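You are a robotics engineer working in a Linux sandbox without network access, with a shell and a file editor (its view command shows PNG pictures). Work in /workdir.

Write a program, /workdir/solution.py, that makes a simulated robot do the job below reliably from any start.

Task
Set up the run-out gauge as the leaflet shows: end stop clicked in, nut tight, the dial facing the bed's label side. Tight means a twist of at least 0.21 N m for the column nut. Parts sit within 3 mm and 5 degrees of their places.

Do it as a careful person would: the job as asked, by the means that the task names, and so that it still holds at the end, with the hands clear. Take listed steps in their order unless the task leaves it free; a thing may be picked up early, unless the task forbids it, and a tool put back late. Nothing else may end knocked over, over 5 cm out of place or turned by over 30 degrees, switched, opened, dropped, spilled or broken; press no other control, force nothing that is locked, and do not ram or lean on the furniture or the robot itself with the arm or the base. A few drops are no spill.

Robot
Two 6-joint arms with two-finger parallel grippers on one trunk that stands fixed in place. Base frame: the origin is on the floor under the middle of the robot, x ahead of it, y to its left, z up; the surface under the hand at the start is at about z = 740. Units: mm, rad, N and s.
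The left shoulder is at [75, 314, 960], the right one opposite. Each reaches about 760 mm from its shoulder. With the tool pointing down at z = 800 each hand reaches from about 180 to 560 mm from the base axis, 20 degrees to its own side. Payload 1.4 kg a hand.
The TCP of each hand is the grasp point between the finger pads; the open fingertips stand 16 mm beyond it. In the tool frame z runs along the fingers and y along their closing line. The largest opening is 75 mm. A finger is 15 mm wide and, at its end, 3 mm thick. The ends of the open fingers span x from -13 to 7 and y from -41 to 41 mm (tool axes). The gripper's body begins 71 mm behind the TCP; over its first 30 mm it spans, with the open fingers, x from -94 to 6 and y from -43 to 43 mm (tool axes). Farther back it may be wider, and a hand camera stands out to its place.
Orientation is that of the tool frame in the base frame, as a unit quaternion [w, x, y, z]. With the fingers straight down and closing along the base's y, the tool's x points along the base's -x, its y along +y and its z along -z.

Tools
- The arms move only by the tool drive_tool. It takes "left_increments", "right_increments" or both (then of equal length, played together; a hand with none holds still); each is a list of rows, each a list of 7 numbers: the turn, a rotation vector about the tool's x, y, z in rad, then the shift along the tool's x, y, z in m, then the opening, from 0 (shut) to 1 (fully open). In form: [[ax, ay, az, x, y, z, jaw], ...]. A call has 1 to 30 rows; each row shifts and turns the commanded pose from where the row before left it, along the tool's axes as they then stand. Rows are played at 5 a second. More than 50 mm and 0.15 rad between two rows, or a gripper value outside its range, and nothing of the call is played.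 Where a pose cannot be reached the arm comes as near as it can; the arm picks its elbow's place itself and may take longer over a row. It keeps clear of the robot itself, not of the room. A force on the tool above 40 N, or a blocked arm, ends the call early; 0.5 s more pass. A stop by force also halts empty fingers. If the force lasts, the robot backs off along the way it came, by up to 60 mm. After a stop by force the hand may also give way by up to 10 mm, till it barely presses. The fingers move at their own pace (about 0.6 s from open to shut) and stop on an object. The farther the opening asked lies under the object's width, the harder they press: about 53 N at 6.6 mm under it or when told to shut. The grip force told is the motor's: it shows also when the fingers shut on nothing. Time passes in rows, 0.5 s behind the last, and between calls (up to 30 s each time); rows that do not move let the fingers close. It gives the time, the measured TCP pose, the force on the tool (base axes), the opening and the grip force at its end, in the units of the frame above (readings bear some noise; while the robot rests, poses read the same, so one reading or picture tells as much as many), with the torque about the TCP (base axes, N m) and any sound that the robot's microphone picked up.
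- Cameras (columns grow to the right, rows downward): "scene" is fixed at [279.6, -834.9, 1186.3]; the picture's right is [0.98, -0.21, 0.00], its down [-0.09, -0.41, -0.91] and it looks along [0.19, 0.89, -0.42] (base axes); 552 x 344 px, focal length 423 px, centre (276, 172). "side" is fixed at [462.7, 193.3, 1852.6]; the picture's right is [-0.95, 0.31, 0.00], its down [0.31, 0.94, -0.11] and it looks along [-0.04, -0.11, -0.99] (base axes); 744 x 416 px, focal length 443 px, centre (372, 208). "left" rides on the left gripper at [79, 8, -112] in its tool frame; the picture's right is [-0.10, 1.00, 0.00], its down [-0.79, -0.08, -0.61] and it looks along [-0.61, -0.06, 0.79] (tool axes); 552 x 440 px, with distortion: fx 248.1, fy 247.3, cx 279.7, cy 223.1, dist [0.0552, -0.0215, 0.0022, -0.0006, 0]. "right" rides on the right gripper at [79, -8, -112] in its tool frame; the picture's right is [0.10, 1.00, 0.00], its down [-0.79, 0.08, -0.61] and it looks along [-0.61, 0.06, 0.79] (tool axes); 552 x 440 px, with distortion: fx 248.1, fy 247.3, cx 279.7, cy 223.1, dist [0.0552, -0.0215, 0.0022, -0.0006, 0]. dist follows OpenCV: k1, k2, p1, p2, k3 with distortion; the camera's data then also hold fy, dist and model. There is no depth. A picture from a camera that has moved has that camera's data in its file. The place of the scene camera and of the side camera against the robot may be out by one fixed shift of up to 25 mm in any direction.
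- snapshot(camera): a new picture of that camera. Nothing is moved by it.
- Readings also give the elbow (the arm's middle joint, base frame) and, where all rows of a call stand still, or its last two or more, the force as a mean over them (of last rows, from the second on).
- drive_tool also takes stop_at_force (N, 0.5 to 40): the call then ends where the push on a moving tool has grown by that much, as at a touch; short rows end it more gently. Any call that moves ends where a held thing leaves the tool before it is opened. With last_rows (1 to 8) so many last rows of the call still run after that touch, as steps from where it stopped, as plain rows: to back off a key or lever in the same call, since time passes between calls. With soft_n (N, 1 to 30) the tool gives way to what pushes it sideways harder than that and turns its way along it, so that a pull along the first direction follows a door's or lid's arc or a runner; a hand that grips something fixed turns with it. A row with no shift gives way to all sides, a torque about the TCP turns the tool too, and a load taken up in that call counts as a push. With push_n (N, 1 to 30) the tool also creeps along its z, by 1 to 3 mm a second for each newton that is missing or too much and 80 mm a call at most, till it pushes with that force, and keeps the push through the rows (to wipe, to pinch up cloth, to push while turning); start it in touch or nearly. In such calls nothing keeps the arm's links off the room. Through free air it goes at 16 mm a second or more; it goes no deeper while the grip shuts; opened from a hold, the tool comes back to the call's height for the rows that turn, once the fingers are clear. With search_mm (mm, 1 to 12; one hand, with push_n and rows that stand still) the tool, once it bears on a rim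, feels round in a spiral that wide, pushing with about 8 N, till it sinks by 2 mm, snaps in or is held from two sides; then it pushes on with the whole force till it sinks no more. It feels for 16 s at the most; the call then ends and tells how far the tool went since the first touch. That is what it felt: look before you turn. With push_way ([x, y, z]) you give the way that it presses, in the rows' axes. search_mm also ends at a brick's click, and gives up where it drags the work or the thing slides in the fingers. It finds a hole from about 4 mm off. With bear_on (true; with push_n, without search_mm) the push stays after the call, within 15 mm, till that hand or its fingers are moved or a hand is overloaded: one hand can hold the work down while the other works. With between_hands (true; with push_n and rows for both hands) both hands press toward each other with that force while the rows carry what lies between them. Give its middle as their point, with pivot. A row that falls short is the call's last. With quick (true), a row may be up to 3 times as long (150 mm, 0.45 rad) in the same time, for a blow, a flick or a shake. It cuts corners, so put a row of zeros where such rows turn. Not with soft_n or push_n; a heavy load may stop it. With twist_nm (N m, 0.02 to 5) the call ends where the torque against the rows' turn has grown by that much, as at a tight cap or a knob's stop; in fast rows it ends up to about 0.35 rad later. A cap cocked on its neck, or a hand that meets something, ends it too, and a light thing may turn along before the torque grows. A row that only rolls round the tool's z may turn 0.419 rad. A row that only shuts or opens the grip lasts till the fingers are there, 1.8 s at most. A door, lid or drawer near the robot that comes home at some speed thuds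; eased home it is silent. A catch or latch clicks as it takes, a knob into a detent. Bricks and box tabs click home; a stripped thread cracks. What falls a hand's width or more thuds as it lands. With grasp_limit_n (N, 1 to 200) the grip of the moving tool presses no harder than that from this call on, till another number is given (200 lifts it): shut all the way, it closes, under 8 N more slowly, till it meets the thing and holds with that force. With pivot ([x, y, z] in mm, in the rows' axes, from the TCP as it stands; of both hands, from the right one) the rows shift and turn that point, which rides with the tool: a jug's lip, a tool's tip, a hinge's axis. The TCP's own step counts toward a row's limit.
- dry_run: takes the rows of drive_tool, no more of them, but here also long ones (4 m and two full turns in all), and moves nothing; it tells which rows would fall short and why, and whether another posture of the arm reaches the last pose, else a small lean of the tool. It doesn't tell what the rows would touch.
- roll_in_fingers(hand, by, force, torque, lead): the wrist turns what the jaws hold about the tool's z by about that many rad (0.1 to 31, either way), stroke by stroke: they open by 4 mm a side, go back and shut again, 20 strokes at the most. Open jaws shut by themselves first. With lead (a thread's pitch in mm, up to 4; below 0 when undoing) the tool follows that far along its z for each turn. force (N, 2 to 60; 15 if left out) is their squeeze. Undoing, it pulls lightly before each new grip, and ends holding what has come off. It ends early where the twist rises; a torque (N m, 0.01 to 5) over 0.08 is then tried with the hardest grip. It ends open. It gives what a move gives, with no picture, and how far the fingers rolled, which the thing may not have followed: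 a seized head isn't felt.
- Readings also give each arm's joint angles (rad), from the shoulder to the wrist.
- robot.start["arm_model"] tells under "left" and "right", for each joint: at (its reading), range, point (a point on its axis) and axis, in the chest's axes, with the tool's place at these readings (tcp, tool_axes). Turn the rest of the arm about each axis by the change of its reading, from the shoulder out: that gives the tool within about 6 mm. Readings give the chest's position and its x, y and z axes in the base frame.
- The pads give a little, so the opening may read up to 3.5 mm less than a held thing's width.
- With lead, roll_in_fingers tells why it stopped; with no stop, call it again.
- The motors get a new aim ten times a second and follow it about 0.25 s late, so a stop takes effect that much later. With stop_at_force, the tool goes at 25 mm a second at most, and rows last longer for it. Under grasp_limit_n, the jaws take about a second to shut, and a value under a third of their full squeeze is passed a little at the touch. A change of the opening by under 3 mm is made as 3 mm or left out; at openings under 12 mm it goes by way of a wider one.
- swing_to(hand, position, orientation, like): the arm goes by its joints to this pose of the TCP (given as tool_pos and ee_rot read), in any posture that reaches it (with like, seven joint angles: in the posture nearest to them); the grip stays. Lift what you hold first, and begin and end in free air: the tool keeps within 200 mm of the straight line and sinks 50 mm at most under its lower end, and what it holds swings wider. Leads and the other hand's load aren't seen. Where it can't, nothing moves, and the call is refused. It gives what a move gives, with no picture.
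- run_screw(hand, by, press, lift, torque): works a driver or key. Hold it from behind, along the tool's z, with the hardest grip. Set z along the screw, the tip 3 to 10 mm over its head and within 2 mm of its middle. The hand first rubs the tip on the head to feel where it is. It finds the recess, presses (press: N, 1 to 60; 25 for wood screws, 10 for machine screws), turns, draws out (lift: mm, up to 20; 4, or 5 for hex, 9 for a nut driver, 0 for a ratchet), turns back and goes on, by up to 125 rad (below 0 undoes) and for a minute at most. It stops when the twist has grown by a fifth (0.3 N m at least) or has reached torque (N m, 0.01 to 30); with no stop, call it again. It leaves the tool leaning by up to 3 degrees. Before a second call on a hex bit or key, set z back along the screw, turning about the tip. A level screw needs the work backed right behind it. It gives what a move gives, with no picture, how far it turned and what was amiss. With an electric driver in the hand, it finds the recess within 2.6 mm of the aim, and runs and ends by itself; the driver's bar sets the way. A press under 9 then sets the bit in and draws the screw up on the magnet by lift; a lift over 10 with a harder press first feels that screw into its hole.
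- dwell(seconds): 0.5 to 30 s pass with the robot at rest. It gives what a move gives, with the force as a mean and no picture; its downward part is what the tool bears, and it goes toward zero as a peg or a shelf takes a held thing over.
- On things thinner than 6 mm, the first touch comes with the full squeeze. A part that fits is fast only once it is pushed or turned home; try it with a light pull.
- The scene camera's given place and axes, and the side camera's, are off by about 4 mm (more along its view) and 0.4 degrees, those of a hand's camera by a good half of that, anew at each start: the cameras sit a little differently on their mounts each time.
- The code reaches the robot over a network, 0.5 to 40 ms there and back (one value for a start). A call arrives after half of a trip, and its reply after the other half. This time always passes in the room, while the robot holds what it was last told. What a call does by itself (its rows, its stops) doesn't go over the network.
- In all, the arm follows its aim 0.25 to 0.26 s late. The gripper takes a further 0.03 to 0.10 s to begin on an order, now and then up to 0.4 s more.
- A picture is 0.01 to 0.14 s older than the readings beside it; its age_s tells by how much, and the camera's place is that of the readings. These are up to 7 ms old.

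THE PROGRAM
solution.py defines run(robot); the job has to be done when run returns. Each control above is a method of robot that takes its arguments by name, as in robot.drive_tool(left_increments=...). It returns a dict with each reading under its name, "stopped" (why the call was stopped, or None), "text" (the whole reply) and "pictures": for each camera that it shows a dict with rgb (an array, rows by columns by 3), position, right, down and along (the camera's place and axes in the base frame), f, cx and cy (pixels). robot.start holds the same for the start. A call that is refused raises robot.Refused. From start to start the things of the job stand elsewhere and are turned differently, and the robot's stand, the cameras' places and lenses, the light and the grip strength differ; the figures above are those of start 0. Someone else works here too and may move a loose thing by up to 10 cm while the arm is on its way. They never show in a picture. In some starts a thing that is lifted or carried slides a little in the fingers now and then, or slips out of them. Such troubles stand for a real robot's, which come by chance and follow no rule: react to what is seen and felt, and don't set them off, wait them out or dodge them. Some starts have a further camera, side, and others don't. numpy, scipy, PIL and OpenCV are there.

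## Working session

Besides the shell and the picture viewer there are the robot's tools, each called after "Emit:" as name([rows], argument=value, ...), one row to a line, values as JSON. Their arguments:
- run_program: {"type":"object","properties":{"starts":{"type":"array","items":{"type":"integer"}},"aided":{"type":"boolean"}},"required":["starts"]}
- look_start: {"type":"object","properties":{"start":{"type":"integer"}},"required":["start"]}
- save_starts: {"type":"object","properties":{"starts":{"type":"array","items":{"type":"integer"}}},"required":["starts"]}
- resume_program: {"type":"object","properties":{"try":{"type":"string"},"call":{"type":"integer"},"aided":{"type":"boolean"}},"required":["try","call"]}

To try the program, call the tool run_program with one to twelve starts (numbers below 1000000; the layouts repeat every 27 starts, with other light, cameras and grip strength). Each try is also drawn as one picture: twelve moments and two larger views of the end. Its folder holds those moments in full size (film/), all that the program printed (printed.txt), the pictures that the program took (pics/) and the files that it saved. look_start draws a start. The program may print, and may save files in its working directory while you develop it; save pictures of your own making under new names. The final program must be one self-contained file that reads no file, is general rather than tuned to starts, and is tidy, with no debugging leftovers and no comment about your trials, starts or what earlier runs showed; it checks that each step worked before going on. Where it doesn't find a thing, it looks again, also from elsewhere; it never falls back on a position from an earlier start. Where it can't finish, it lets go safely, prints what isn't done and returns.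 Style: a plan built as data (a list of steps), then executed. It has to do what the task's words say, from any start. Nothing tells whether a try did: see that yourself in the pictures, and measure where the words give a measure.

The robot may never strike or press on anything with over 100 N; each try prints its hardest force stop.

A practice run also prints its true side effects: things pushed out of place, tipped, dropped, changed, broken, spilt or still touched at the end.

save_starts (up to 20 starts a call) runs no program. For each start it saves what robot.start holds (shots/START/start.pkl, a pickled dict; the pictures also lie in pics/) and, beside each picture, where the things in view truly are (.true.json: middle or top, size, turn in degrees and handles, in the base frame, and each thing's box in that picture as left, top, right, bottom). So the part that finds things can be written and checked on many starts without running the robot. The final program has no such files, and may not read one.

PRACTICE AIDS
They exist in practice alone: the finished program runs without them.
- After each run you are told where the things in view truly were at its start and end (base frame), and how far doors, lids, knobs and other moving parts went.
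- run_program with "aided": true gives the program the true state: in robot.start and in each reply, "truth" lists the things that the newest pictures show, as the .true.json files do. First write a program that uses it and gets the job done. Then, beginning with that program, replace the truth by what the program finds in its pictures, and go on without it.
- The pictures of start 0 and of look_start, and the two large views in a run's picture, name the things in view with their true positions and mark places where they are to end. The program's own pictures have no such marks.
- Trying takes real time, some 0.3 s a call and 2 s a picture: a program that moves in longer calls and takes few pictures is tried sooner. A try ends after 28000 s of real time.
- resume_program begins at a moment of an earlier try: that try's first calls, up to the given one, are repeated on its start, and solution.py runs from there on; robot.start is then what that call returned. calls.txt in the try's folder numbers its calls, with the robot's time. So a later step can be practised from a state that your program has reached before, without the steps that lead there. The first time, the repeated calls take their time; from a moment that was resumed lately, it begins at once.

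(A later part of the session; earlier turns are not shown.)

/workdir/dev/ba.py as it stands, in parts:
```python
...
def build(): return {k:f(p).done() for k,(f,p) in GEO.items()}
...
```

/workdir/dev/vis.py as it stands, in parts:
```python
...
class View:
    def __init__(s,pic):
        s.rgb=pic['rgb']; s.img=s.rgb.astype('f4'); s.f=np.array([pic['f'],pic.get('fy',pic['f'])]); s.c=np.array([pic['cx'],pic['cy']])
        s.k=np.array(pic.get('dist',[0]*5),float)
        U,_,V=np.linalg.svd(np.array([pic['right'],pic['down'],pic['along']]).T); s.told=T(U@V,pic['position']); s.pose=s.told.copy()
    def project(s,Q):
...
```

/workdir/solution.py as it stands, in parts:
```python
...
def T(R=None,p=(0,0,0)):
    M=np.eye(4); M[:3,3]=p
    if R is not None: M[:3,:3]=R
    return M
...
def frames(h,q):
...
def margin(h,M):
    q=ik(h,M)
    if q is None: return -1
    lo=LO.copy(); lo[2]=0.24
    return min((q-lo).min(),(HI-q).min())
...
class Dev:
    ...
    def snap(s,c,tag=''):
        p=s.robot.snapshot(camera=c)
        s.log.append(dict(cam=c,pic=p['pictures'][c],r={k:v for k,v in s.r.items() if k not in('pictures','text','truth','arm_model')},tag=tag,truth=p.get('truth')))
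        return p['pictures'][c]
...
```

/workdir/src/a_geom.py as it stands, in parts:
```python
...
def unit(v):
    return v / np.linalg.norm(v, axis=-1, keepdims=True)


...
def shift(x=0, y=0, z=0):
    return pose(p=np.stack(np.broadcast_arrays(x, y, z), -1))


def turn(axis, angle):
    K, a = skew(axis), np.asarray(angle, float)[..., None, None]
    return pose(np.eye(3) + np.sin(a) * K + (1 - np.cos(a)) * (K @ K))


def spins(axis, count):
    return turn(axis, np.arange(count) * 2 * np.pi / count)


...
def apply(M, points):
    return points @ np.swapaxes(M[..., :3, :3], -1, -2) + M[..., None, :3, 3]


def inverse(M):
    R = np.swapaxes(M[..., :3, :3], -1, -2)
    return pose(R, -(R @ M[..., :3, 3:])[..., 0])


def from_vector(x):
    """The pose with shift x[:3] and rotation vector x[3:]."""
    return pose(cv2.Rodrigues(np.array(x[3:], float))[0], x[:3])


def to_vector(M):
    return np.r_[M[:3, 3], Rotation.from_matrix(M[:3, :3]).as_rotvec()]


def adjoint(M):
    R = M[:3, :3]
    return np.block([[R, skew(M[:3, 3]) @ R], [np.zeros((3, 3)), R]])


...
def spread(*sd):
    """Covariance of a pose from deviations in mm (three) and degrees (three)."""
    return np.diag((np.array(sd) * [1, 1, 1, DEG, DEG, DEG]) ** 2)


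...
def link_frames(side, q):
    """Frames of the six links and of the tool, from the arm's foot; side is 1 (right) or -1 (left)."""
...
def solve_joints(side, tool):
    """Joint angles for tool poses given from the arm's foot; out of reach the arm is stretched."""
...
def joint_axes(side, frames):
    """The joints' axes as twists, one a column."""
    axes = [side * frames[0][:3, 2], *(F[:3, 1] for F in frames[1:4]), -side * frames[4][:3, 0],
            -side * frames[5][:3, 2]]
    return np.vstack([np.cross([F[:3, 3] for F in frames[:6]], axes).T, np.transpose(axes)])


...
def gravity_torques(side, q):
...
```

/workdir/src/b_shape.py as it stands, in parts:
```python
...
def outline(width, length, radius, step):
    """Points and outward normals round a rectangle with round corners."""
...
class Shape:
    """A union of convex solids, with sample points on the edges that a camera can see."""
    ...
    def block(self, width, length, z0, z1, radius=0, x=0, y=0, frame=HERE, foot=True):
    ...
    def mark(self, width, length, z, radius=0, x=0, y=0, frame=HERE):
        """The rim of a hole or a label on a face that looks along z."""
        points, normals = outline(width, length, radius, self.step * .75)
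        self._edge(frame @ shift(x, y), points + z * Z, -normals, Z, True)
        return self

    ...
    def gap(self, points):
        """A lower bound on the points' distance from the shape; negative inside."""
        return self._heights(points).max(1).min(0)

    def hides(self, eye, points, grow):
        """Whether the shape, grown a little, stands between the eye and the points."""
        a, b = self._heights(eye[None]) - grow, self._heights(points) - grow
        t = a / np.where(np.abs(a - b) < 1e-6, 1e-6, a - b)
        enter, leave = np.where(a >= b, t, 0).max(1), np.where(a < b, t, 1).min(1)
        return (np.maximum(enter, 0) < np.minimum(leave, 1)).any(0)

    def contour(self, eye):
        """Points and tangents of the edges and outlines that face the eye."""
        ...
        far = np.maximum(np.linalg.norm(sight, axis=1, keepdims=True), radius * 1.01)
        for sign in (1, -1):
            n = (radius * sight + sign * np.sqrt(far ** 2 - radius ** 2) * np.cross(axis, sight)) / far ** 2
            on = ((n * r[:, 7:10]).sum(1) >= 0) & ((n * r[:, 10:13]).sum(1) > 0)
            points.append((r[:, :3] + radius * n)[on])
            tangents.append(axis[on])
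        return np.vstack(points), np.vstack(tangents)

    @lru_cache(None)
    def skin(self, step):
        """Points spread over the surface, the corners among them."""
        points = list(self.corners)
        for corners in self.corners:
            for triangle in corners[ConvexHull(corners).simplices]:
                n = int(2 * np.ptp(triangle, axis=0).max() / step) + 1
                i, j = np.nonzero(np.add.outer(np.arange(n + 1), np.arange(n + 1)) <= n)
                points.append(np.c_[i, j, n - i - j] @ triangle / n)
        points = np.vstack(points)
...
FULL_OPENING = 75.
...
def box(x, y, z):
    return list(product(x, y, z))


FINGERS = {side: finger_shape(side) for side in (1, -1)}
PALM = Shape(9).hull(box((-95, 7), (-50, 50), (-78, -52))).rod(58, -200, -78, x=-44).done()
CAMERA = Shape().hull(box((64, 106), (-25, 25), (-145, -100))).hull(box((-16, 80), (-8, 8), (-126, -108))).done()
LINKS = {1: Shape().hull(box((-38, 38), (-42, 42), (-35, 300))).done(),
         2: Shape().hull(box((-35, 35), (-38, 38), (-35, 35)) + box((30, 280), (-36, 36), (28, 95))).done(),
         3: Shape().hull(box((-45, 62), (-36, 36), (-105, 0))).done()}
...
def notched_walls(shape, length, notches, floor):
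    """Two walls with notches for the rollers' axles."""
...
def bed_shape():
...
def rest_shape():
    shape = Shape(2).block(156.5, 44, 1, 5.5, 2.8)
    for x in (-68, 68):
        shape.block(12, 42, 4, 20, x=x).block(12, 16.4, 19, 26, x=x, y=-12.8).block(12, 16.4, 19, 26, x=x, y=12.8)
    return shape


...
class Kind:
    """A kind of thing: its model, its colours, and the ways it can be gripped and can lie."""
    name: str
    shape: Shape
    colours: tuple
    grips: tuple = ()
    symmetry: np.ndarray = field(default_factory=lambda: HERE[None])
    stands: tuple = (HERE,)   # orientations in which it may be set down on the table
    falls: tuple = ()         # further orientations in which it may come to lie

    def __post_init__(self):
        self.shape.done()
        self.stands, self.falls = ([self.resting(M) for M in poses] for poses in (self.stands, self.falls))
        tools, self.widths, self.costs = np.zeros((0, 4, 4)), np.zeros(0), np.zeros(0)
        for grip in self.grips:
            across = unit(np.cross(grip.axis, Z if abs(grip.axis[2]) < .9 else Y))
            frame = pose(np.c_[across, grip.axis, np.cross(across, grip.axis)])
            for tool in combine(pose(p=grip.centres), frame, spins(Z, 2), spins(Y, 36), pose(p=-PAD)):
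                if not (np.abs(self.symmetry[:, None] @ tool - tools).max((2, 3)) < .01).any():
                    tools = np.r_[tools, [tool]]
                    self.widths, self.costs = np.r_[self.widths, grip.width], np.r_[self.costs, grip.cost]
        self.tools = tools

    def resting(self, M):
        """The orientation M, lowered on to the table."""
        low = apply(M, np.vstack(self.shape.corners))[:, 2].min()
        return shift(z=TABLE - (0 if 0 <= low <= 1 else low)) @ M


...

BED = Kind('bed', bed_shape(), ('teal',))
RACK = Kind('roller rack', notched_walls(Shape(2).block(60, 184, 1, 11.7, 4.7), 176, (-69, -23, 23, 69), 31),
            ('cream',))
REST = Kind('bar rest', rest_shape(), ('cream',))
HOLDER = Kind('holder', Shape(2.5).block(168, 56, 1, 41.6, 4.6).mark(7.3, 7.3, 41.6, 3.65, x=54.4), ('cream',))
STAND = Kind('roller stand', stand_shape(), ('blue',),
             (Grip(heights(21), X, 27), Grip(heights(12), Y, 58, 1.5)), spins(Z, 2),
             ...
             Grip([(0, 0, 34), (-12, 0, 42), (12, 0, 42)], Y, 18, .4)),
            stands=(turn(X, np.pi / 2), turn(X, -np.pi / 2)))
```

View /workdir/v/t.png

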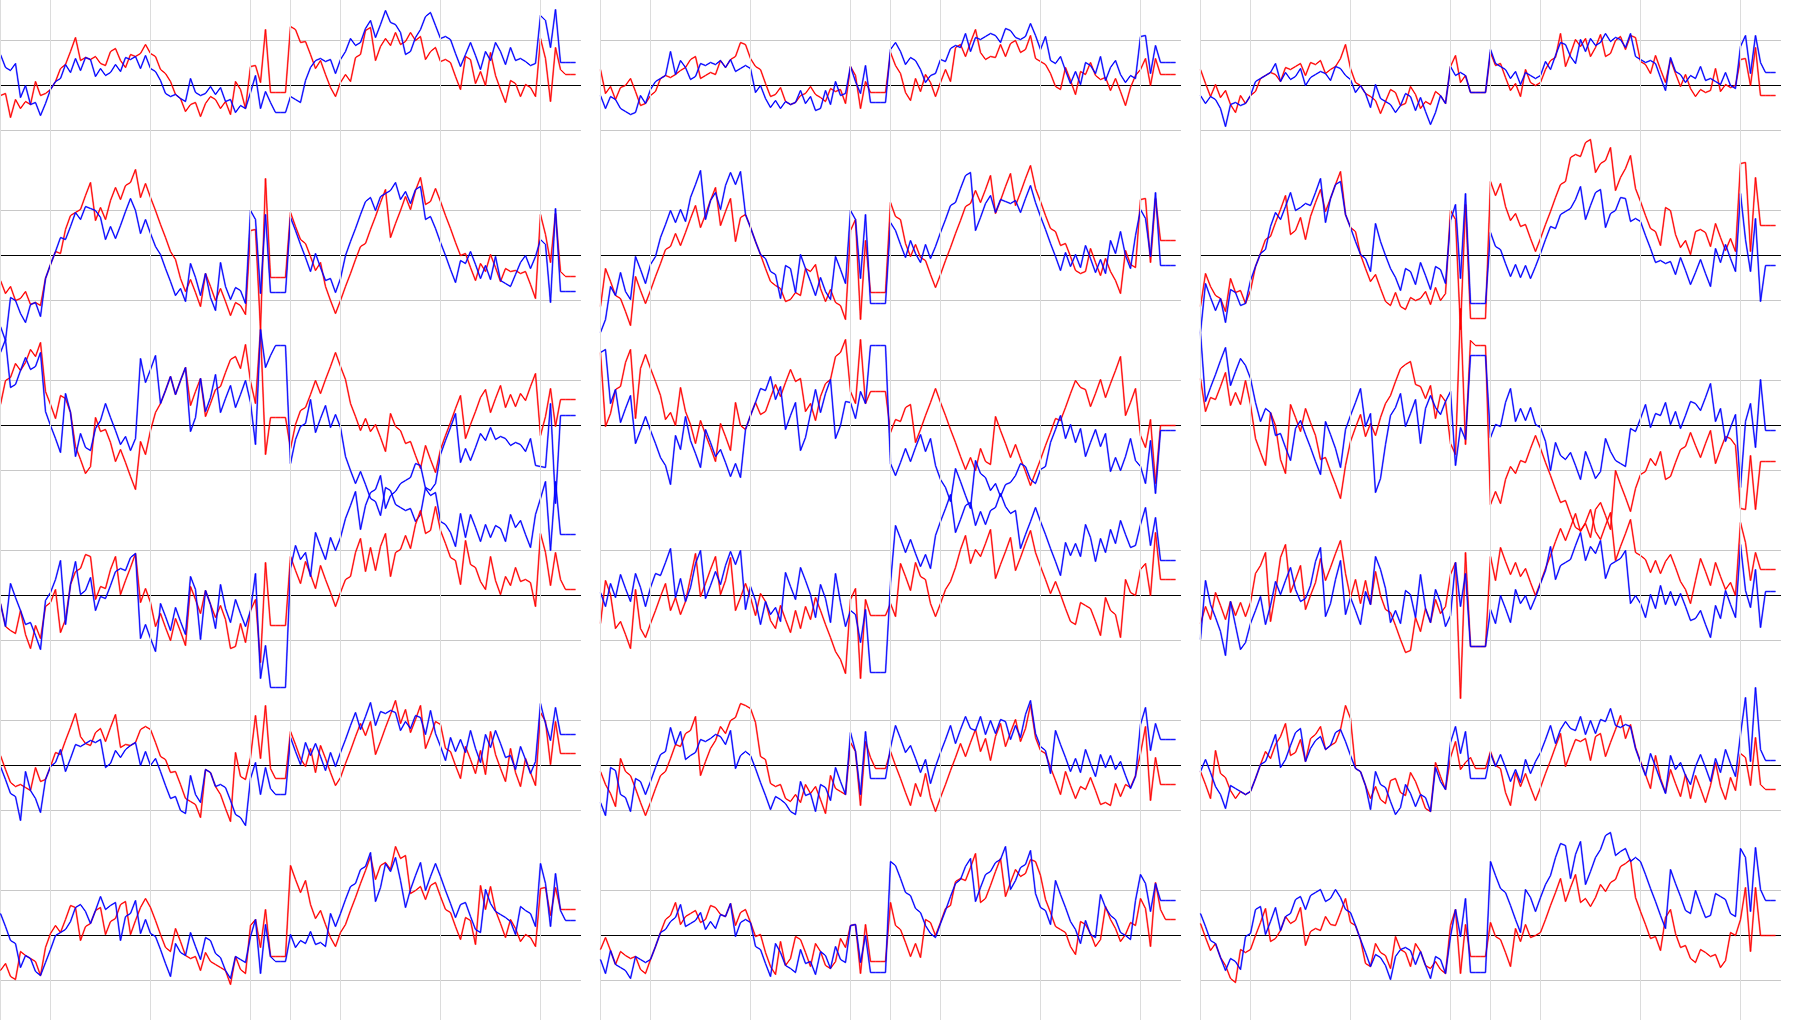

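```bash
cd /workdir
cat > src/c_vision.py <<'E'

# --------------------------------------------------------------------------------------------- vision

COLOURS = {   # bounds on brightness, red over green and blue over green, as logarithms against the table
    'teal': ((-1.3, -.05), (-.7, -.1), (-.2, .12)),
    'blue': ((-2., .4), (-2., -.15), (.22, 2.)),
    'orange': ((-1.5, .5), (.5, 2.), (-3., -.3)),
    'brass': ((-1., .7), (.08, .5), (-3., -.42)),
    'cream': ((-.3, 1.), (-.02, .2), (-.4, -.075)),
    'white': ((.22, 2.), (-.1, .2), (-.25, .1)),
    'dark': ((-4., -.5), (-.12, .3), (-.3, .25)),
    'steel': ((-.6, 1.), (.035, .25), (-.25, .05)),
}


class View:
    """A picture and its lens."""

    def __init__(self, picture):
        self.image = picture['rgb'].astype('f4')
        self.f = np.array([picture['f'], picture.get('fy', picture['f'])])
        self.centre = np.array([picture['cx'], picture['cy']])
        self.lens = np.array(picture.get('dist', np.zeros(5)), float)
        self.size = np.array(self.image.shape[1::-1])
        self._fields = None

    def project(self, points):
        p = np.clip(points[..., :2] / np.maximum(points[..., 2:], 5), -1.6, 1.6)
        x, y, k = p[..., 0], p[..., 1], self.lens
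        r = x * x + y * y
        scale = 1 + r * (k[0] + r * k[1])
        return np.stack([x * scale + 2 * k[2] * x * y + k[3] * (r + 2 * x * x),
                         y * scale + k[2] * (r + 2 * y * y) + 2 * k[3] * x * y], -1) * self.f + self.centre

    def shows(self, points):
        pixels = self.project(points)
        return (points[..., 2] > 20) & ((pixels > 3) & (pixels < self.size - 4)).all(-1)

    def motion(self, M, points):
        """How the pixels of a body's points move with its pose M: points by 2 by 6."""
        Q = apply(M, points)
        J = np.stack([self.project(Q + .05 * d) - self.project(Q - .05 * d) for d in M[:3, :3].T], -1) * 10
        return np.concatenate([J, np.cross(points[:, None], J)], -1)

    def normals(self, M, points, tangents):
        """Pixels of edge points, the edges' normals there, and their pixels per mm."""
        pixels = self.project(apply(M, points))
        along = self.project(apply(M, points + .1 * tangents)) - pixels
        length = np.maximum(np.linalg.norm(along, axis=1), 1e-9)
        return pixels, along[:, ::-1] * [1, -1] / length[:, None], length * 10

    @staticmethod
    def read(image, pixels, method=cv2.INTER_LINEAR):
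        return cv2.remap(image, pixels.astype('f4'), None, method, borderMode=cv2.BORDER_REPLICATE)

    def nearest_edges(self, pixels, normals, reach, sigma):
        """Offsets along the normals to the likeliest colour steps, and how far each is to be trusted."""
        t, along = np.arange(-reach - 1.5, reach + 1.6, .5), normals[:, ::-1] * [-1, 1]
        line = pixels[:, None] + normals[:, None] * t[:, None]
        profile = sum(self.read(self.image, line + k * along[:, None], cv2.INTER_CUBIC) for k in (-.8, 0, .8)) / 3
        step = profile[:, 2:] - profile[:, :-2]
        grey = step.mean(-1)
        step = np.sqrt(grey ** 2 + 1.5 * ((step - grey[..., None]) ** 2).sum(-1))
        a, b, c = step[:, :-2], step[:, 1:-1], step[:, 2:]
        offsets = t[2:-2] + np.clip(.25 * (a - c) / np.minimum(a - 2 * b + c, -1e-6), -.5, .5)
        b = np.where((b >= a) & (b > c) & (b > 2.5), b, 0)
        best = np.arange(len(b)), (b / (b + 12) * np.exp(-.5 * (offsets / max(1.5 * sigma, 1)) ** 2)).argmax(1)
        offsets, b = offsets[best], b[best]
        return offsets, b * b / (b * b + 7 ** 2) / (1 + (offsets / sigma) ** 2) ** 2

    def edge_field(self, blur):
        """Thin edges as vectors of twice their angle, blurred."""
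        if self._fields is None:
            image = cv2.GaussianBlur(self.image, (0, 0), .7)
            grey = image.mean(-1, keepdims=True)
            image = np.dstack([grey, 1.2 * (image - grey)])
            gx, gy = cv2.Sobel(image, -1, 1, 0) / 8, cv2.Sobel(image, -1, 0, 1) / 8
            field = np.dstack([(gx * gx - gy * gy).sum(-1), 2 * (gx * gy).sum(-1)])
            power = np.linalg.norm(field, axis=-1) + 1e-6
            ridge = np.maximum(np.sqrt(power) - cv2.GaussianBlur(np.sqrt(power), (0, 0), 2), 0) ** 2
            field *= (ridge / (ridge + 4) / power)[..., None]
            self._fields = {s: cv2.GaussianBlur(field, (0, 0), s) * float(np.hypot(1, s)) for s in (.7, 1.5, 3)}
        return self._fields[blur]

    def coloured(self, names, table):
        """1 where the picture has one of the named colours, given the table's colour."""
        r, g, b = np.moveaxis(np.log((cv2.GaussianBlur(self.image, (0, 0), .8) + 4) / (table + 4)), -1, 0)
        tones = np.dstack([g, r - g, b - g])
        bounds = [np.transpose(COLOURS[name]) for name in names]
        return np.any([((tones > low) & (tones < high)).all(-1) for low, high in bounds], 0).astype('f4')


def unhidden(points, blockers):
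    """Which points (camera frame) no blocker hides; a blocker is a shape, its pose and a margin."""
    free, rays = np.ones(len(points), bool), unit(points)
    for shape, M, grow in blockers:
        centre = M[:3, :3] @ shape.centre + M[:3, 3]
        ahead = rays @ centre
        near = np.flatnonzero(free & (centre @ centre - np.maximum(ahead, 0) ** 2 < (shape.radius + 5) ** 2))
        if len(near):
            back = inverse(M)
            free[near] = ~shape.hides(back[:3, 3], apply(back, points[near]), grow)
    return free


def visible_edges(view, shape, M, blockers, rng):
    """Edge points and tangents that the view should show, their weights, and their share of all."""
    eye = inverse(M)[:3, 3]
    points, tangents = shape.contour(eye)
    scale = view.normals(M, points, tangents)[2]
    weights = np.minimum(scale * shape.step / 1.5, 1) * (scale * np.linalg.norm(eye - points, axis=1) > .25 * view.f[0])
    keep = np.flatnonzero(rng.random(len(points)) < weights * min(1, 700 / (weights.sum() + 1)))
    keep = keep[~shape.hides(eye, points[keep], -.35)]
    Q = apply(M, points[keep])
    shown = view.shows(Q) & unhidden(Q, blockers)
    return points[keep[shown]], tangents[keep[shown]], shown.sum() / max(len(keep), 1)


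def search(view, M, points, tangents, cov, rng):
    """The change of pose, drawn from cov, that best lays the edge points on the picture's edges."""
    some = rng.permutation(len(points))[:200]
    pixels, n, _ = view.normals(M, points[some], tangents[some])
    wanted = np.c_[n[:, 0] ** 2 - n[:, 1] ** 2, 2 * n[:, 0] * n[:, 1]].astype('f4').ravel() / len(n)
    values, vectors = np.linalg.eigh(cov)
    modes = vectors * np.sqrt(np.maximum(values, 0))
    moves = (view.motion(M, points[some]) @ modes).reshape(-1, 6)
    _, sizes, order = np.linalg.svd(moves, full_matrices=False)
    sizes = sizes / np.sqrt(len(n)) + 1e-9
    moves, modes = (moves @ order.T).astype('f4'), modes @ order.T
    z = rng.standard_normal((int(np.clip(40 * np.prod(np.maximum(sizes, 1)), 200, 3000)), 6)) * 1.2 * (sizes > .4)
    z[0] = 0
    for blur, jitter, keep in ((3, 0, 30), (3, 2, 25), (1.5, 1.5, 20), (1.5, 1, 15), (.7, .7, 10), (.7, .4, 1)):
        if jitter:
            z = np.r_[z, np.repeat(z, 12, 0) + rng.standard_normal((12 * len(z), 6)) * np.minimum(jitter / sizes, .5)]
        found = view.read(view.edge_field(blur), (z.astype('f4') @ moves.T).reshape(len(z), -1, 2) + pixels.astype('f4'))
        z = z[np.argsort(.004 * (z * z).sum(1) - found.reshape(len(z), -1) @ wanted)[:keep]]
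    return modes @ z[0]


@dataclass
class Fit:
    """A pose in the camera's frame, with the curvature and the slope of the evidence for it."""
    pose: np.ndarray
    weight: np.ndarray
    pull: np.ndarray
    found: float   # share of the expected edges that were found, in the worst direction
    shown: float   # share of the edges that nothing hides


def fit(view, shape, prior, cov, blockers, rng):
    """Fits a shape near a prior pose to the view; None if too little of it is in sight."""
    M = prior
    points, tangents, shown = visible_edges(view, shape, M, blockers, rng)
    if len(points) >= 20:
        J = view.motion(M, points)
        if np.einsum('nij,jk,nik->n', J, cov, J).mean() > .8:
            M = M @ from_vector(search(view, M, points, tangents, cov, rng))
            points, tangents, shown = visible_edges(view, shape, M, blockers, rng)
    if len(points) < 20:
        return None
    for reach, sigma in ((3, 1.3), (2.5, 1.), (2, .8), (2, .7), (2, .7)):
        pixels, normals, _ = view.normals(M, points, tangents)
        offsets, trust = view.nearest_edges(pixels, normals, reach, sigma)
        J = np.einsum('ni,nij->nj', normals, view.motion(M, points))
        w = trust / (.3 ** 2 * (1 + trust.sum() / 40))
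        weight, pull, gone = J.T @ (J * w[:, None]), J.T @ (w * offsets), to_vector(inverse(prior) @ M)
        step = np.linalg.solve(np.eye(6) + cov @ weight, cov @ (pull + weight @ gone)) - gone
        M, pull = M @ from_vector(step), pull - weight @ step
    floor = 4 * np.eye(2)
    found = np.linalg.solve(normals.T @ normals + floor, normals.T @ (normals * trust[:, None]) + floor * trust.mean())
    return Fit(M, weight, pull, np.linalg.eigvals(found).real.min(), shown)

E
cat > src/d_cell.py <<'E'

# ------------------------------------------------------------------------------- what is known, and how well

class Filter:
    """A Kalman filter over the errors of its members: arms, cameras and things."""

    def __init__(self):
        self.members, self.cov = [], np.zeros((0, 0))

    def join(self, member, cov):
        size = len(self.cov)
        self.cov = np.pad(self.cov, (0, len(cov)))
        self.cov[size:, size:] = cov
        self.members.append(member)
        return slice(size, len(self.cov))

    def link(self, frame, base):
        """The pose of a frame in a base frame (None for the room), and how it moves with the errors."""
        motion = frame.motion() - (base.motion() if base else 0)
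        return (inverse(base.pose) if base else HERE) @ frame.pose, adjoint(inverse(frame.pose)) @ motion

    def doubt(self, frame, base):
        A = self.link(frame, base)[1]
        return A @ self.cov @ A.T

    def learn(self, frame, base, measured, weight, pull=np.zeros(6)):
        """Takes in evidence on the pose of a frame in a base frame."""
        total = np.zeros(len(self.cov))
        for _ in range(3):
            M, A = self.link(frame, base)
            PA = self.cov @ A.T
            gain = PA @ np.linalg.inv(np.eye(6) + weight @ A @ PA)
            step = gain @ (pull + weight @ (to_vector(inverse(M) @ measured) + A @ total)) - total
            total += step
            for member in self.members:
                member.correct(step[member.slot])
            if np.abs(A @ step * [1, 1, 1, 200, 200, 200]).max() < 1:
                break
        self.cov -= gain @ weight @ PA.T
        self.cov = (self.cov + self.cov.T) / 2


class Frame:
    """Something with an uncertain pose on a parent: a frame, an arm's tool, or None for the room."""

    def __init__(self, belief, parent, local, cov):
        self.belief, self.parent, self.local = belief, parent, local
        self.slot = belief.join(self, cov)

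    @property
    def pose(self):
        return self.parent.pose @ self.local if self.parent else self.local

    def motion(self):
        J = self.parent.motion() if self.parent else np.zeros((6, len(self.belief.cov)))
        J[:, self.slot] += adjoint(self.pose)
        return J

    def correct(self, step):
        self.local = self.local @ from_vector(step)

    def loosen(self, cov):
        self.belief.cov[self.slot, self.slot] += cov

    def attach(self, parent):
        """Changes the parent and keeps the pose."""
        self.local, A = self.belief.link(self, parent)
        self.parent, cov = parent, self.belief.cov
        cov[self.slot] = A @ cov
        cov[:, self.slot] = cov @ A.T

    def put(self, parent, local, cov):
        """Forgets what was known of the pose."""
        self.parent, self.local = parent, local
        self.belief.cov[self.slot] = self.belief.cov[:, self.slot] = 0
        self.loosen(cov)


class Thing(Frame):
    def __init__(self, belief, kind, parent=None, local=HERE, cov=np.zeros((6, 6))):
        super().__init__(belief, parent, local, cov)
        self.kind, self.shape, self.lost, self.fitted = kind, kind.shape, parent is None, False

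    @property
    def known(self):
        return not self.lost and (not isinstance(self.parent, Thing) or self.parent.known)

    @property
    def middle(self):
        return (self.pose @ [*self.shape.centre, 1])[:3]

    def cov_in_room(self, *sd):
        """A covariance given along the room's axes, about the thing's middle, in the thing's frame."""
        A = adjoint(inverse(self.pose) @ pose(p=self.middle))
        return A @ spread(*sd) @ A.T


class Arm:
    """An arm: its readings, the errors between them and its true pose, and its commands."""
    OFFSET, SAG, LASH, DRIFT, FOOT = (slice(6 * k, 6 * k + 6) for k in range(5))
    ERRORS = np.r_[np.zeros(6), np.array([0, .04, .05, .3, .4, 0, -.1, -.02, 0, 0, -.06, -.06]) * DEG, np.zeros(12)]
    DRIFT_SD = np.array([.08, .06, .06, .14, .14, .16]) * DEG
    ERROR_SD = np.r_[np.array([1, 1, 1, 2.5, 3, 3.5, 0, .05, .05, .3, .4, .4, .08, .04, .04, .08, .08, .08]) * DEG,
                     DRIFT_SD, 8, 8, 6, .7 * DEG, .7 * DEG, 0]
    FRICTION = np.array([.21, .45, .33, .23, .28, .28]) * DEG

    def __init__(self, cell, name, side):
        self.cell, self.name, self.side, self.held = cell, name, side, None
        start = cell.robot.start
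        self.foot = shift(*start['arm_model'][name]['point'][0][:2]) @ pose(p=start['chest position'])
        self.errors, self.lash, self.angles, self.jaw = self.ERRORS.copy(), np.zeros(6), None, 1.
        self.slot = cell.belief.join(self, np.diag(self.ERROR_SD ** 2))
        self.read(start)
        self.aim = self.angles
        picture = start['pictures'][name]
        U, _, V = np.linalg.svd(np.transpose([picture['right'], picture['down'], picture['along']]))
        mount = inverse(self.foot @ link_frames(side, self.angles)[-1]) @ pose(U @ V, picture['position'])
        self.camera = Frame(cell.belief, self, mount, spread(2, 2.2, 3, .3, .3, .3))
        self.table_colour = None

    def read(self, reply):
        """Takes the readings of a reply; the small errors are drawn anew as the joints move."""
        tool = link_frames(self.side, np.delete(reply[f'{self.name}_joint angles'], 2))[-1]
        tool[:3, 3] = reply[f'{self.name}_tool_pos'] - self.foot[:3, 3]
        angles = solve_joints(self.side, tool)
        moved = np.zeros(6) if self.angles is None else angles - self.angles
        if np.abs(moved).max() > .003:
            self.lash = np.clip(self.lash + moved / (.12 * DEG), -1, 1)
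            kept = .97 * np.exp(-np.abs(moved).sum() / 1.5)
            drift, cov = np.arange(self.slot.start, self.slot.stop)[self.DRIFT], self.cell.belief.cov
            self.errors[self.DRIFT] *= kept
            cov[drift] *= kept
            cov[:, drift] *= kept
            cov[drift, drift] += (1 - kept ** 2) * self.DRIFT_SD ** 2
        self.angles, self.torques = angles, gravity_torques(self.side, angles)
        self.opening = reply[f'{self.name}_grip_width']
        self.correct(0)

    def correct(self, step):
        self.errors += step
        self.base = self.foot @ from_vector(self.errors[self.FOOT])
        self.joints = self.angles + self.joint_errors(self.torques)
        self.frames = [self.base @ F for F in link_frames(self.side, self.joints)]
        self.pose = self.frames[-1]

    def joint_errors(self, torques):
        e = self.errors
        return e[self.OFFSET] + e[self.SAG] * torques + e[self.LASH] * self.lash + e[self.DRIFT]

    def motion(self):
        J, axes = np.zeros((6, len(self.cell.belief.cov))), joint_axes(self.side, self.frames)
        J[:, self.slot] = np.hstack([axes, axes * self.torques, axes * self.lash, axes, adjoint(self.base)])
        return J

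    def solve(self, tools):
        return solve_joints(self.side, inverse(self.base) @ tools)

    def strain(self, tools):
        """A cost that grows toward the joints' limits; infinite for tool poses out of reach."""
        angles = self.solve(tools) - self.errors[self.OFFSET]
        room = np.minimum(angles - JOINT_LOW, JOINT_HIGH - angles)
        return np.where(room.min(-1) > .08, (.05 / np.maximum(room, .01)).sum(-1), np.inf)

    def solids(self):
        """The arm's shapes with their poses."""
        return hand_solids(self.pose, self.opening) + [(shape, self.frames[k]) for k, shape in LINKS.items()]

    def follow(self, path, free=True, **options):
        """Plays true joint angles, one set a row, with each command led by the joint's friction."""
        lead, last, rows = self.aim - self.angles, self.angles, []
        for joints in path:
            angles = joints - self.joint_errors(gravity_torques(self.side, joints))
            lead, last = np.clip(lead + 8 * (angles - last), -self.FRICTION, self.FRICTION), angles
            rows.append(self.row_to(angles + lead))
        reply = self.play(rows, **options)
        self.aim += (1 if reply['stopped'] else .7 * free) * (self.angles + lead - self.aim)
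        return reply

    def row_to(self, aim):
        before, after = link_frames(self.side, np.array([self.aim, aim]))[-1]
        step, self.aim = to_vector(inverse(before) @ after), aim
        return [*step[3:], *step[:3] / 1000]

    def play(self, rows, **options):
        for first in range(0, len(rows), 30):
            chunk = [[*map(float, row), self.jaw] for row in rows[first:first + 30]]
            reply = self.cell.robot.drive_tool(**{f'{self.name}_increments': chunk}, **options)
            for arm in self.cell.arms:
                arm.read(reply)
            if reply['stopped']:
                break
        return reply

    def set_opening(self, opening, **options):
        self.jaw = float(np.clip(opening / FULL_OPENING, 0, 1))
        return self.play([np.zeros(6)] * 2, **options)


def hand_solids(tool, opening):
    fingers = [(finger, tool @ shift(y=side * opening / 2)) for side, finger in FINGERS.items()]
    return fingers + [(PALM, tool), (CAMERA, tool)]


ZONE = np.array([[140, -540], [800, 640]])   # the part of the table that the arms can reach
SEEN = .42                                   # share of a thing's edges that must be found


class Cell:
    """The robot, the things, and the pictures that tie them together."""

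    def __init__(self, robot):
        self.robot, self.belief, self.rng = robot, Filter(), np.random.default_rng(0)
        self.arms, self.things, self.fence = [], [], np.zeros((0, 3))
        for name, side in (('left', -1), ('right', 1)):
            self.arms.append(Arm(self, name, side))

    def add(self, kind, *where):
        self.things.append(Thing(self.belief, kind, *where))
        return self.things[-1]

    def other(self, arm):
        return self.arms[arm is self.arms[0]]

    def blockers(self, camera, arm, but):
        """What may hide things from an arm's camera at the given pose."""
        solids = [(t.shape, t.pose, -.3) for t in self.things if t.known and t is not but]
        solids += [(shape, M, .8) for shape, M in hand_solids(camera @ inverse(arm.camera.local), arm.opening)[:3]]
        solids += [(shape, M, 1.5) for shape, M in self.other(arm).solids()]
        back = inverse(camera)
        return [(shape, back @ M, grow) for shape, M, grow in solids]

    def snapshot(self, arm):
        return View(self.robot.snapshot(camera=arm.name)['pictures'][arm.name])

    def take_in(self, arm, frame, shape, result, offset=HERE):
        """Gives a fit to the filter, less the certainty that blur and shading do not allow."""
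        eye = inverse(result.pose)[:3, 3]
        far = np.linalg.norm(eye - shape.centre)
        sight = (eye - shape.centre) / far
        blur = .05 + far / 1800
        floor = np.diag([blur ** 2] * 3 + [(.001 + blur / shape.radius) ** 2] * 3)
        floor[:3, :3] += np.outer(sight, sight) * (far * blur / shape.radius) ** 2
        A = adjoint(pose(p=shape.centre))
        soften = adjoint(inverse(offset)).T @ np.linalg.inv(np.eye(6) + result.weight @ A @ floor @ A.T)
        self.belief.learn(frame, arm.camera, result.pose @ inverse(offset),
                          soften @ result.weight @ adjoint(inverse(offset)), soften @ result.pull)

    def check_mount(self, arm, view):
        """Fits the fingers' outlines, which tells how the camera sits on the hand."""
        for finger, offset in 2 * hand_solids(HERE, arm.opening)[:2]:
            A = adjoint(inverse(offset))
            result = fit(view, finger, inverse(arm.camera.local) @ offset,
                         A @ self.belief.doubt(arm, arm.camera) @ A.T, [], self.rng)
            if result and result.found > .6:
                self.take_in(arm, arm, finger, result, offset)

    def match(self, arm, view, thing, extra=0):
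        """Fits a thing near its believed pose, or as much further off as extra allows."""
        M, A = self.belief.link(thing, arm.camera)
        cov = A @ self.belief.cov @ A.T + spread(.15, .15, .15, .15, .15, .15) + extra
        return fit(view, thing.shape, M, cov, self.blockers(arm.camera.pose, arm, thing), self.rng)

    def observe(self, arm, view=None, last=(), within=380):
        """Updates all things that an arm's camera shows well; returns the fits by thing."""
        view, fits, eye = view or self.snapshot(arm), {}, arm.camera.pose[:3, 3]
        far = {t: np.linalg.norm(t.middle - eye) for t in self.things if t.known}
        for thing in sorted(far, key=lambda t: (t in last, far[t] / t.shape.radius)):
            if thing in last or far[thing] < min(within, 14 * thing.shape.radius) + thing.shape.radius:
                fits[thing] = result = self.match(arm, view, thing)
                if result and result.found > SEEN and (result.shown > .3 or thing in last):
                    self.take_in(arm, thing, thing.shape, result)
        return fits

    def table_grid(self, arm, view, step, height=0):
        """Points over the table that the view shows, and their pixels."""
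        x, y = np.meshgrid(*(np.arange(low, high, step) for low, high in ZONE.T))
        points = np.c_[x.ravel(), y.ravel(), np.full(x.size, TABLE + height)]
        Q = apply(inverse(arm.camera.pose), points)
        shown = view.shows(Q) & (np.linalg.norm(Q, axis=1) < 620)
        return points[shown], Q[shown]

    def learn_table_colour(self, arm, view):
        points, Q = self.table_grid(arm, view, 12)
        Q = Q[(points[:, 0] > 320) & unhidden(Q, self.blockers(arm.camera.pose, arm, None))]
        if len(Q) > 150:
            colours = view.read(view.image, view.project(Q)[None])[0]
            if arm.table_colour is not None:
                colours = colours[np.abs(np.log((colours + 4) / (arm.table_colour + 4))).max(1) < .25]
            if len(colours) > 100:
                arm.table_colour = np.median(colours, 0)

    def guesses(self, arm, view, thing, mask):
        """Poses of a thing on the table whose outline best covers the mask, best first."""
        shape, back, found = thing.shape, inverse(arm.camera.pose), []
        inside = shape.skin(shape.radius / 3)
        inside = shape.centre + .9 * (inside[self.rng.permutation(len(inside))[:40]] - shape.centre)
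        step = np.clip(shape.radius / 6, 3.5, 9)
        for rest in thing.kind.stands + (thing.kind.falls if thing.fell else []):
            body = apply(rest, np.vstack(shape.corners))
            middle = (body.min(0) + body.max(0)) / 2
            spots, Q = self.table_grid(arm, view, step, middle[2] - TABLE)
            if not len(Q):
                continue
            near = cv2.blur(mask, (9, 9))[tuple(view.project(Q).astype(int).T[::-1])] > .15
            spots = self.rng.permutation(spots[near])[:1500]
            if not len(spots):
                continue
            ring = outline(*np.ptp(body, axis=0)[:2] + 14, 7, shape.radius / 5)[0] + [0, 0, TABLE - middle[2]]
            yaws = spins(Z, 36 if shape.radius > 40 else 24) @ pose(p=-middle) @ rest
            for yaw in yaws:
                marks = np.r_[apply(yaw, inside), apply(yaw @ inverse(rest) @ pose(p=middle), ring)]
                values = view.read(mask, view.project(apply(back, spots)[:, None] + marks @ back[:3, :3].T))
                scores = values[:, :len(inside)].mean(1) - .7 * values[:, len(inside):].mean(1)
                found += [(scores[k], pose(p=spots[k]) @ yaw) for k in np.argsort(-scores)[:12]]
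        chosen = []
        for score, M in sorted(found, key=lambda entry: -entry[0]):
            if score < .3 or len(chosen) == 10:
                break
            if all(thing.kind.distance(M, N) > .35 * shape.radius for _, N in chosen):
                chosen.append((score, M))
        return chosen, step

    def find(self, arm, view, thing):
        """Looks for a thing anywhere on the table in one view; True if it was found."""
        self.learn_table_colour(arm, view)
        if arm.table_colour is None:
            return False
        kind, before, best = thing.kind, (thing.parent, thing.local), (0, None, None)
        mask = view.coloured(kind.colours, arm.table_colour)
        guesses, step = self.guesses(arm, view, thing, mask)
        thing.lost = True
        blockers = self.blockers(arm.camera.pose, arm, thing)
        for score, M in guesses:
            thing.put(None, M, 0)
            if any(t.known and t.shape.gap(apply(inverse(t.pose), thing.middle[None]))[0] < 0 for t in self.things):
                continue
            prior = self.belief.link(thing, arm.camera)[0]
            cov = self.belief.doubt(thing, arm.camera) + thing.cov_in_room(100, 100, .1, .1, .1, 6)
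            J = view.motion(prior, thing.shape.centre[None])[0]
            cov -= cov @ J.T @ np.linalg.solve(J @ cov @ J.T + np.eye(2) * (.7 * step) ** 2, J @ cov)
            result = fit(view, thing.shape, prior, cov, blockers, self.rng)
            if result and result.shown > .65 and self.colours_agree(arm, view, kind, result.pose, blockers):
                best = max(best, (result.found + .3 * score, M, result), key=lambda entry: entry[0])
        _, M, result = best
        if not result or result.found < SEEN:
            thing.put(*before, 0)
            return False
        found = arm.camera.pose @ result.pose
        lean = found[:3, :3] @ M[:3, :3].T
        level = pose(p=[*found[:2, 3], M[2, 3]]) @ turn(Z, np.arctan2(lean[1, 0], lean[0, 0])) @ pose(M[:3, :3])
        thing.put(None, level, 0)
        thing.loosen(thing.cov_in_room(100, 100, .15, .1, .1, 30))
        self.take_in(arm, thing, thing.shape, result)
        thing.lost = False
        return True

    @staticmethod
    def colours_agree(arm, view, kind, M, blockers):
        """Whether the marks that tell a thing's ends or faces apart have their colours, and some are in sight."""
        votes, eye = [], inverse(M)[:3, 3]
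        for colour, points in kind.marks:
            points = np.array(points, float)
            Q = apply(M, points)
            Q = Q[view.shows(Q) & unhidden(Q, blockers) & ~kind.shape.hides(eye, points, 0)]
            if len(Q):
                votes.append(view.read(view.coloured([colour], arm.table_colour), view.project(Q)[None]).mean() > .3)
        return not kind.marks or (bool(votes) and all(votes))

E
python3 - <<'E'
s=open('/workdir/src/b_shape.py').read()
s=s.replace("""    falls: tuple = ()         # further orientations in which it may come to lie
""","""    falls: tuple = ()         # further orientations in which it may come to lie
    marks: tuple = ()         # colours, each with points where it shows
""")
s=s.replace("""        self.tools = tools

""","""        usable = np.array([self.shape.gap(apply(tool, hand_balls(opening_for(width))[:, :3])).min() > 2.5
                           and self.shape.gap(apply(tool, hand_balls(width)[:, :3])).min() > -.8
                           for tool, width in zip(tools, self.widths)], bool)
        self.tools, self.widths, self.costs = tools[usable], self.widths[usable], self.costs[usable]

    def distance(self, A, B):
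        \"\"\"How far the corners of the part's box lie apart at two poses, symmetry allowed for.\"\"\"
        corners = np.array(box(*zip(self.shape.low, self.shape.high)))
        return np.linalg.norm(apply(A @ self.symmetry, corners) - apply(B, corners), axis=-1).max(-1).min()

""")
s=s.replace("""@lru_cache(None)
def hand_balls""","""def opening_for(width):
    return min(width + 16, FULL_OPENING)


@lru_cache(None)
def hand_balls""")
s=s.replace("""BED = Kind('bed', bed_shape(), ('teal',))
RACK = Kind('roller rack', notched_walls(Shape(2).block(60, 184, 1, 11.7, 4.7), 176, (-69, -23, 23, 69), 31),
            ('cream',))
REST = Kind('bar rest', rest_shape(), ('cream',))
HOLDER = Kind('holder', Shape(2.5).block(168, 56, 1, 41.6, 4.6).mark(7.3, 7.3, 41.6, 3.65, x=54.4), ('cream',))
""","""BED = Kind('bed', bed_shape(), ('teal',), marks=(('white', box(range(-26, 27, 4), (-56, -47.5), [18.5])),))
RACK = Kind('roller rack', notched_walls(Shape(2).block(60, 184, 1, 11.7, 4.7), 176, (-69, -23, 23, 69), 31),
            ('cream',), symmetry=spins(Z, 2))
REST = Kind('bar rest', rest_shape(), ('cream',), symmetry=spins(Z, 2))
HOLDER = Kind('holder', Shape(2.5).block(168, 56, 1, 41.6, 4.6).mark(7.3, 7.3, 41.6, 3.65, x=54.4), ('cream',),
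              marks=(('brass', box([-62], [0], range(50, 96, 5))),))
""")
s=s.replace("""            stands=(turn(X, np.pi / 2), turn(X, -np.pi / 2)))""","""            stands=(turn(X, np.pi / 2), turn(X, -np.pi / 2)),
            marks=(('white', box((-9, 0, 9), [-9.5], (25, 34, 43))), ('dark', box((-9, 0, 9), [9.5], (25, 34, 43)))))""")
open('/workdir/src/b_shape.py','w').write(s)
s=open('/workdir/src/d_cell.py').read()
s=s.replace("""        self.kind, self.shape, self.lost, self.fitted = kind, kind.shape, parent is None, False
""","""        self.kind, self.shape = kind, kind.shape
        self.lost, self.fell, self.fitted = parent is None, False, False
""")
open('/workdir/src/d_cell.py','w').write(s)
E
```

```text
(no output)
```

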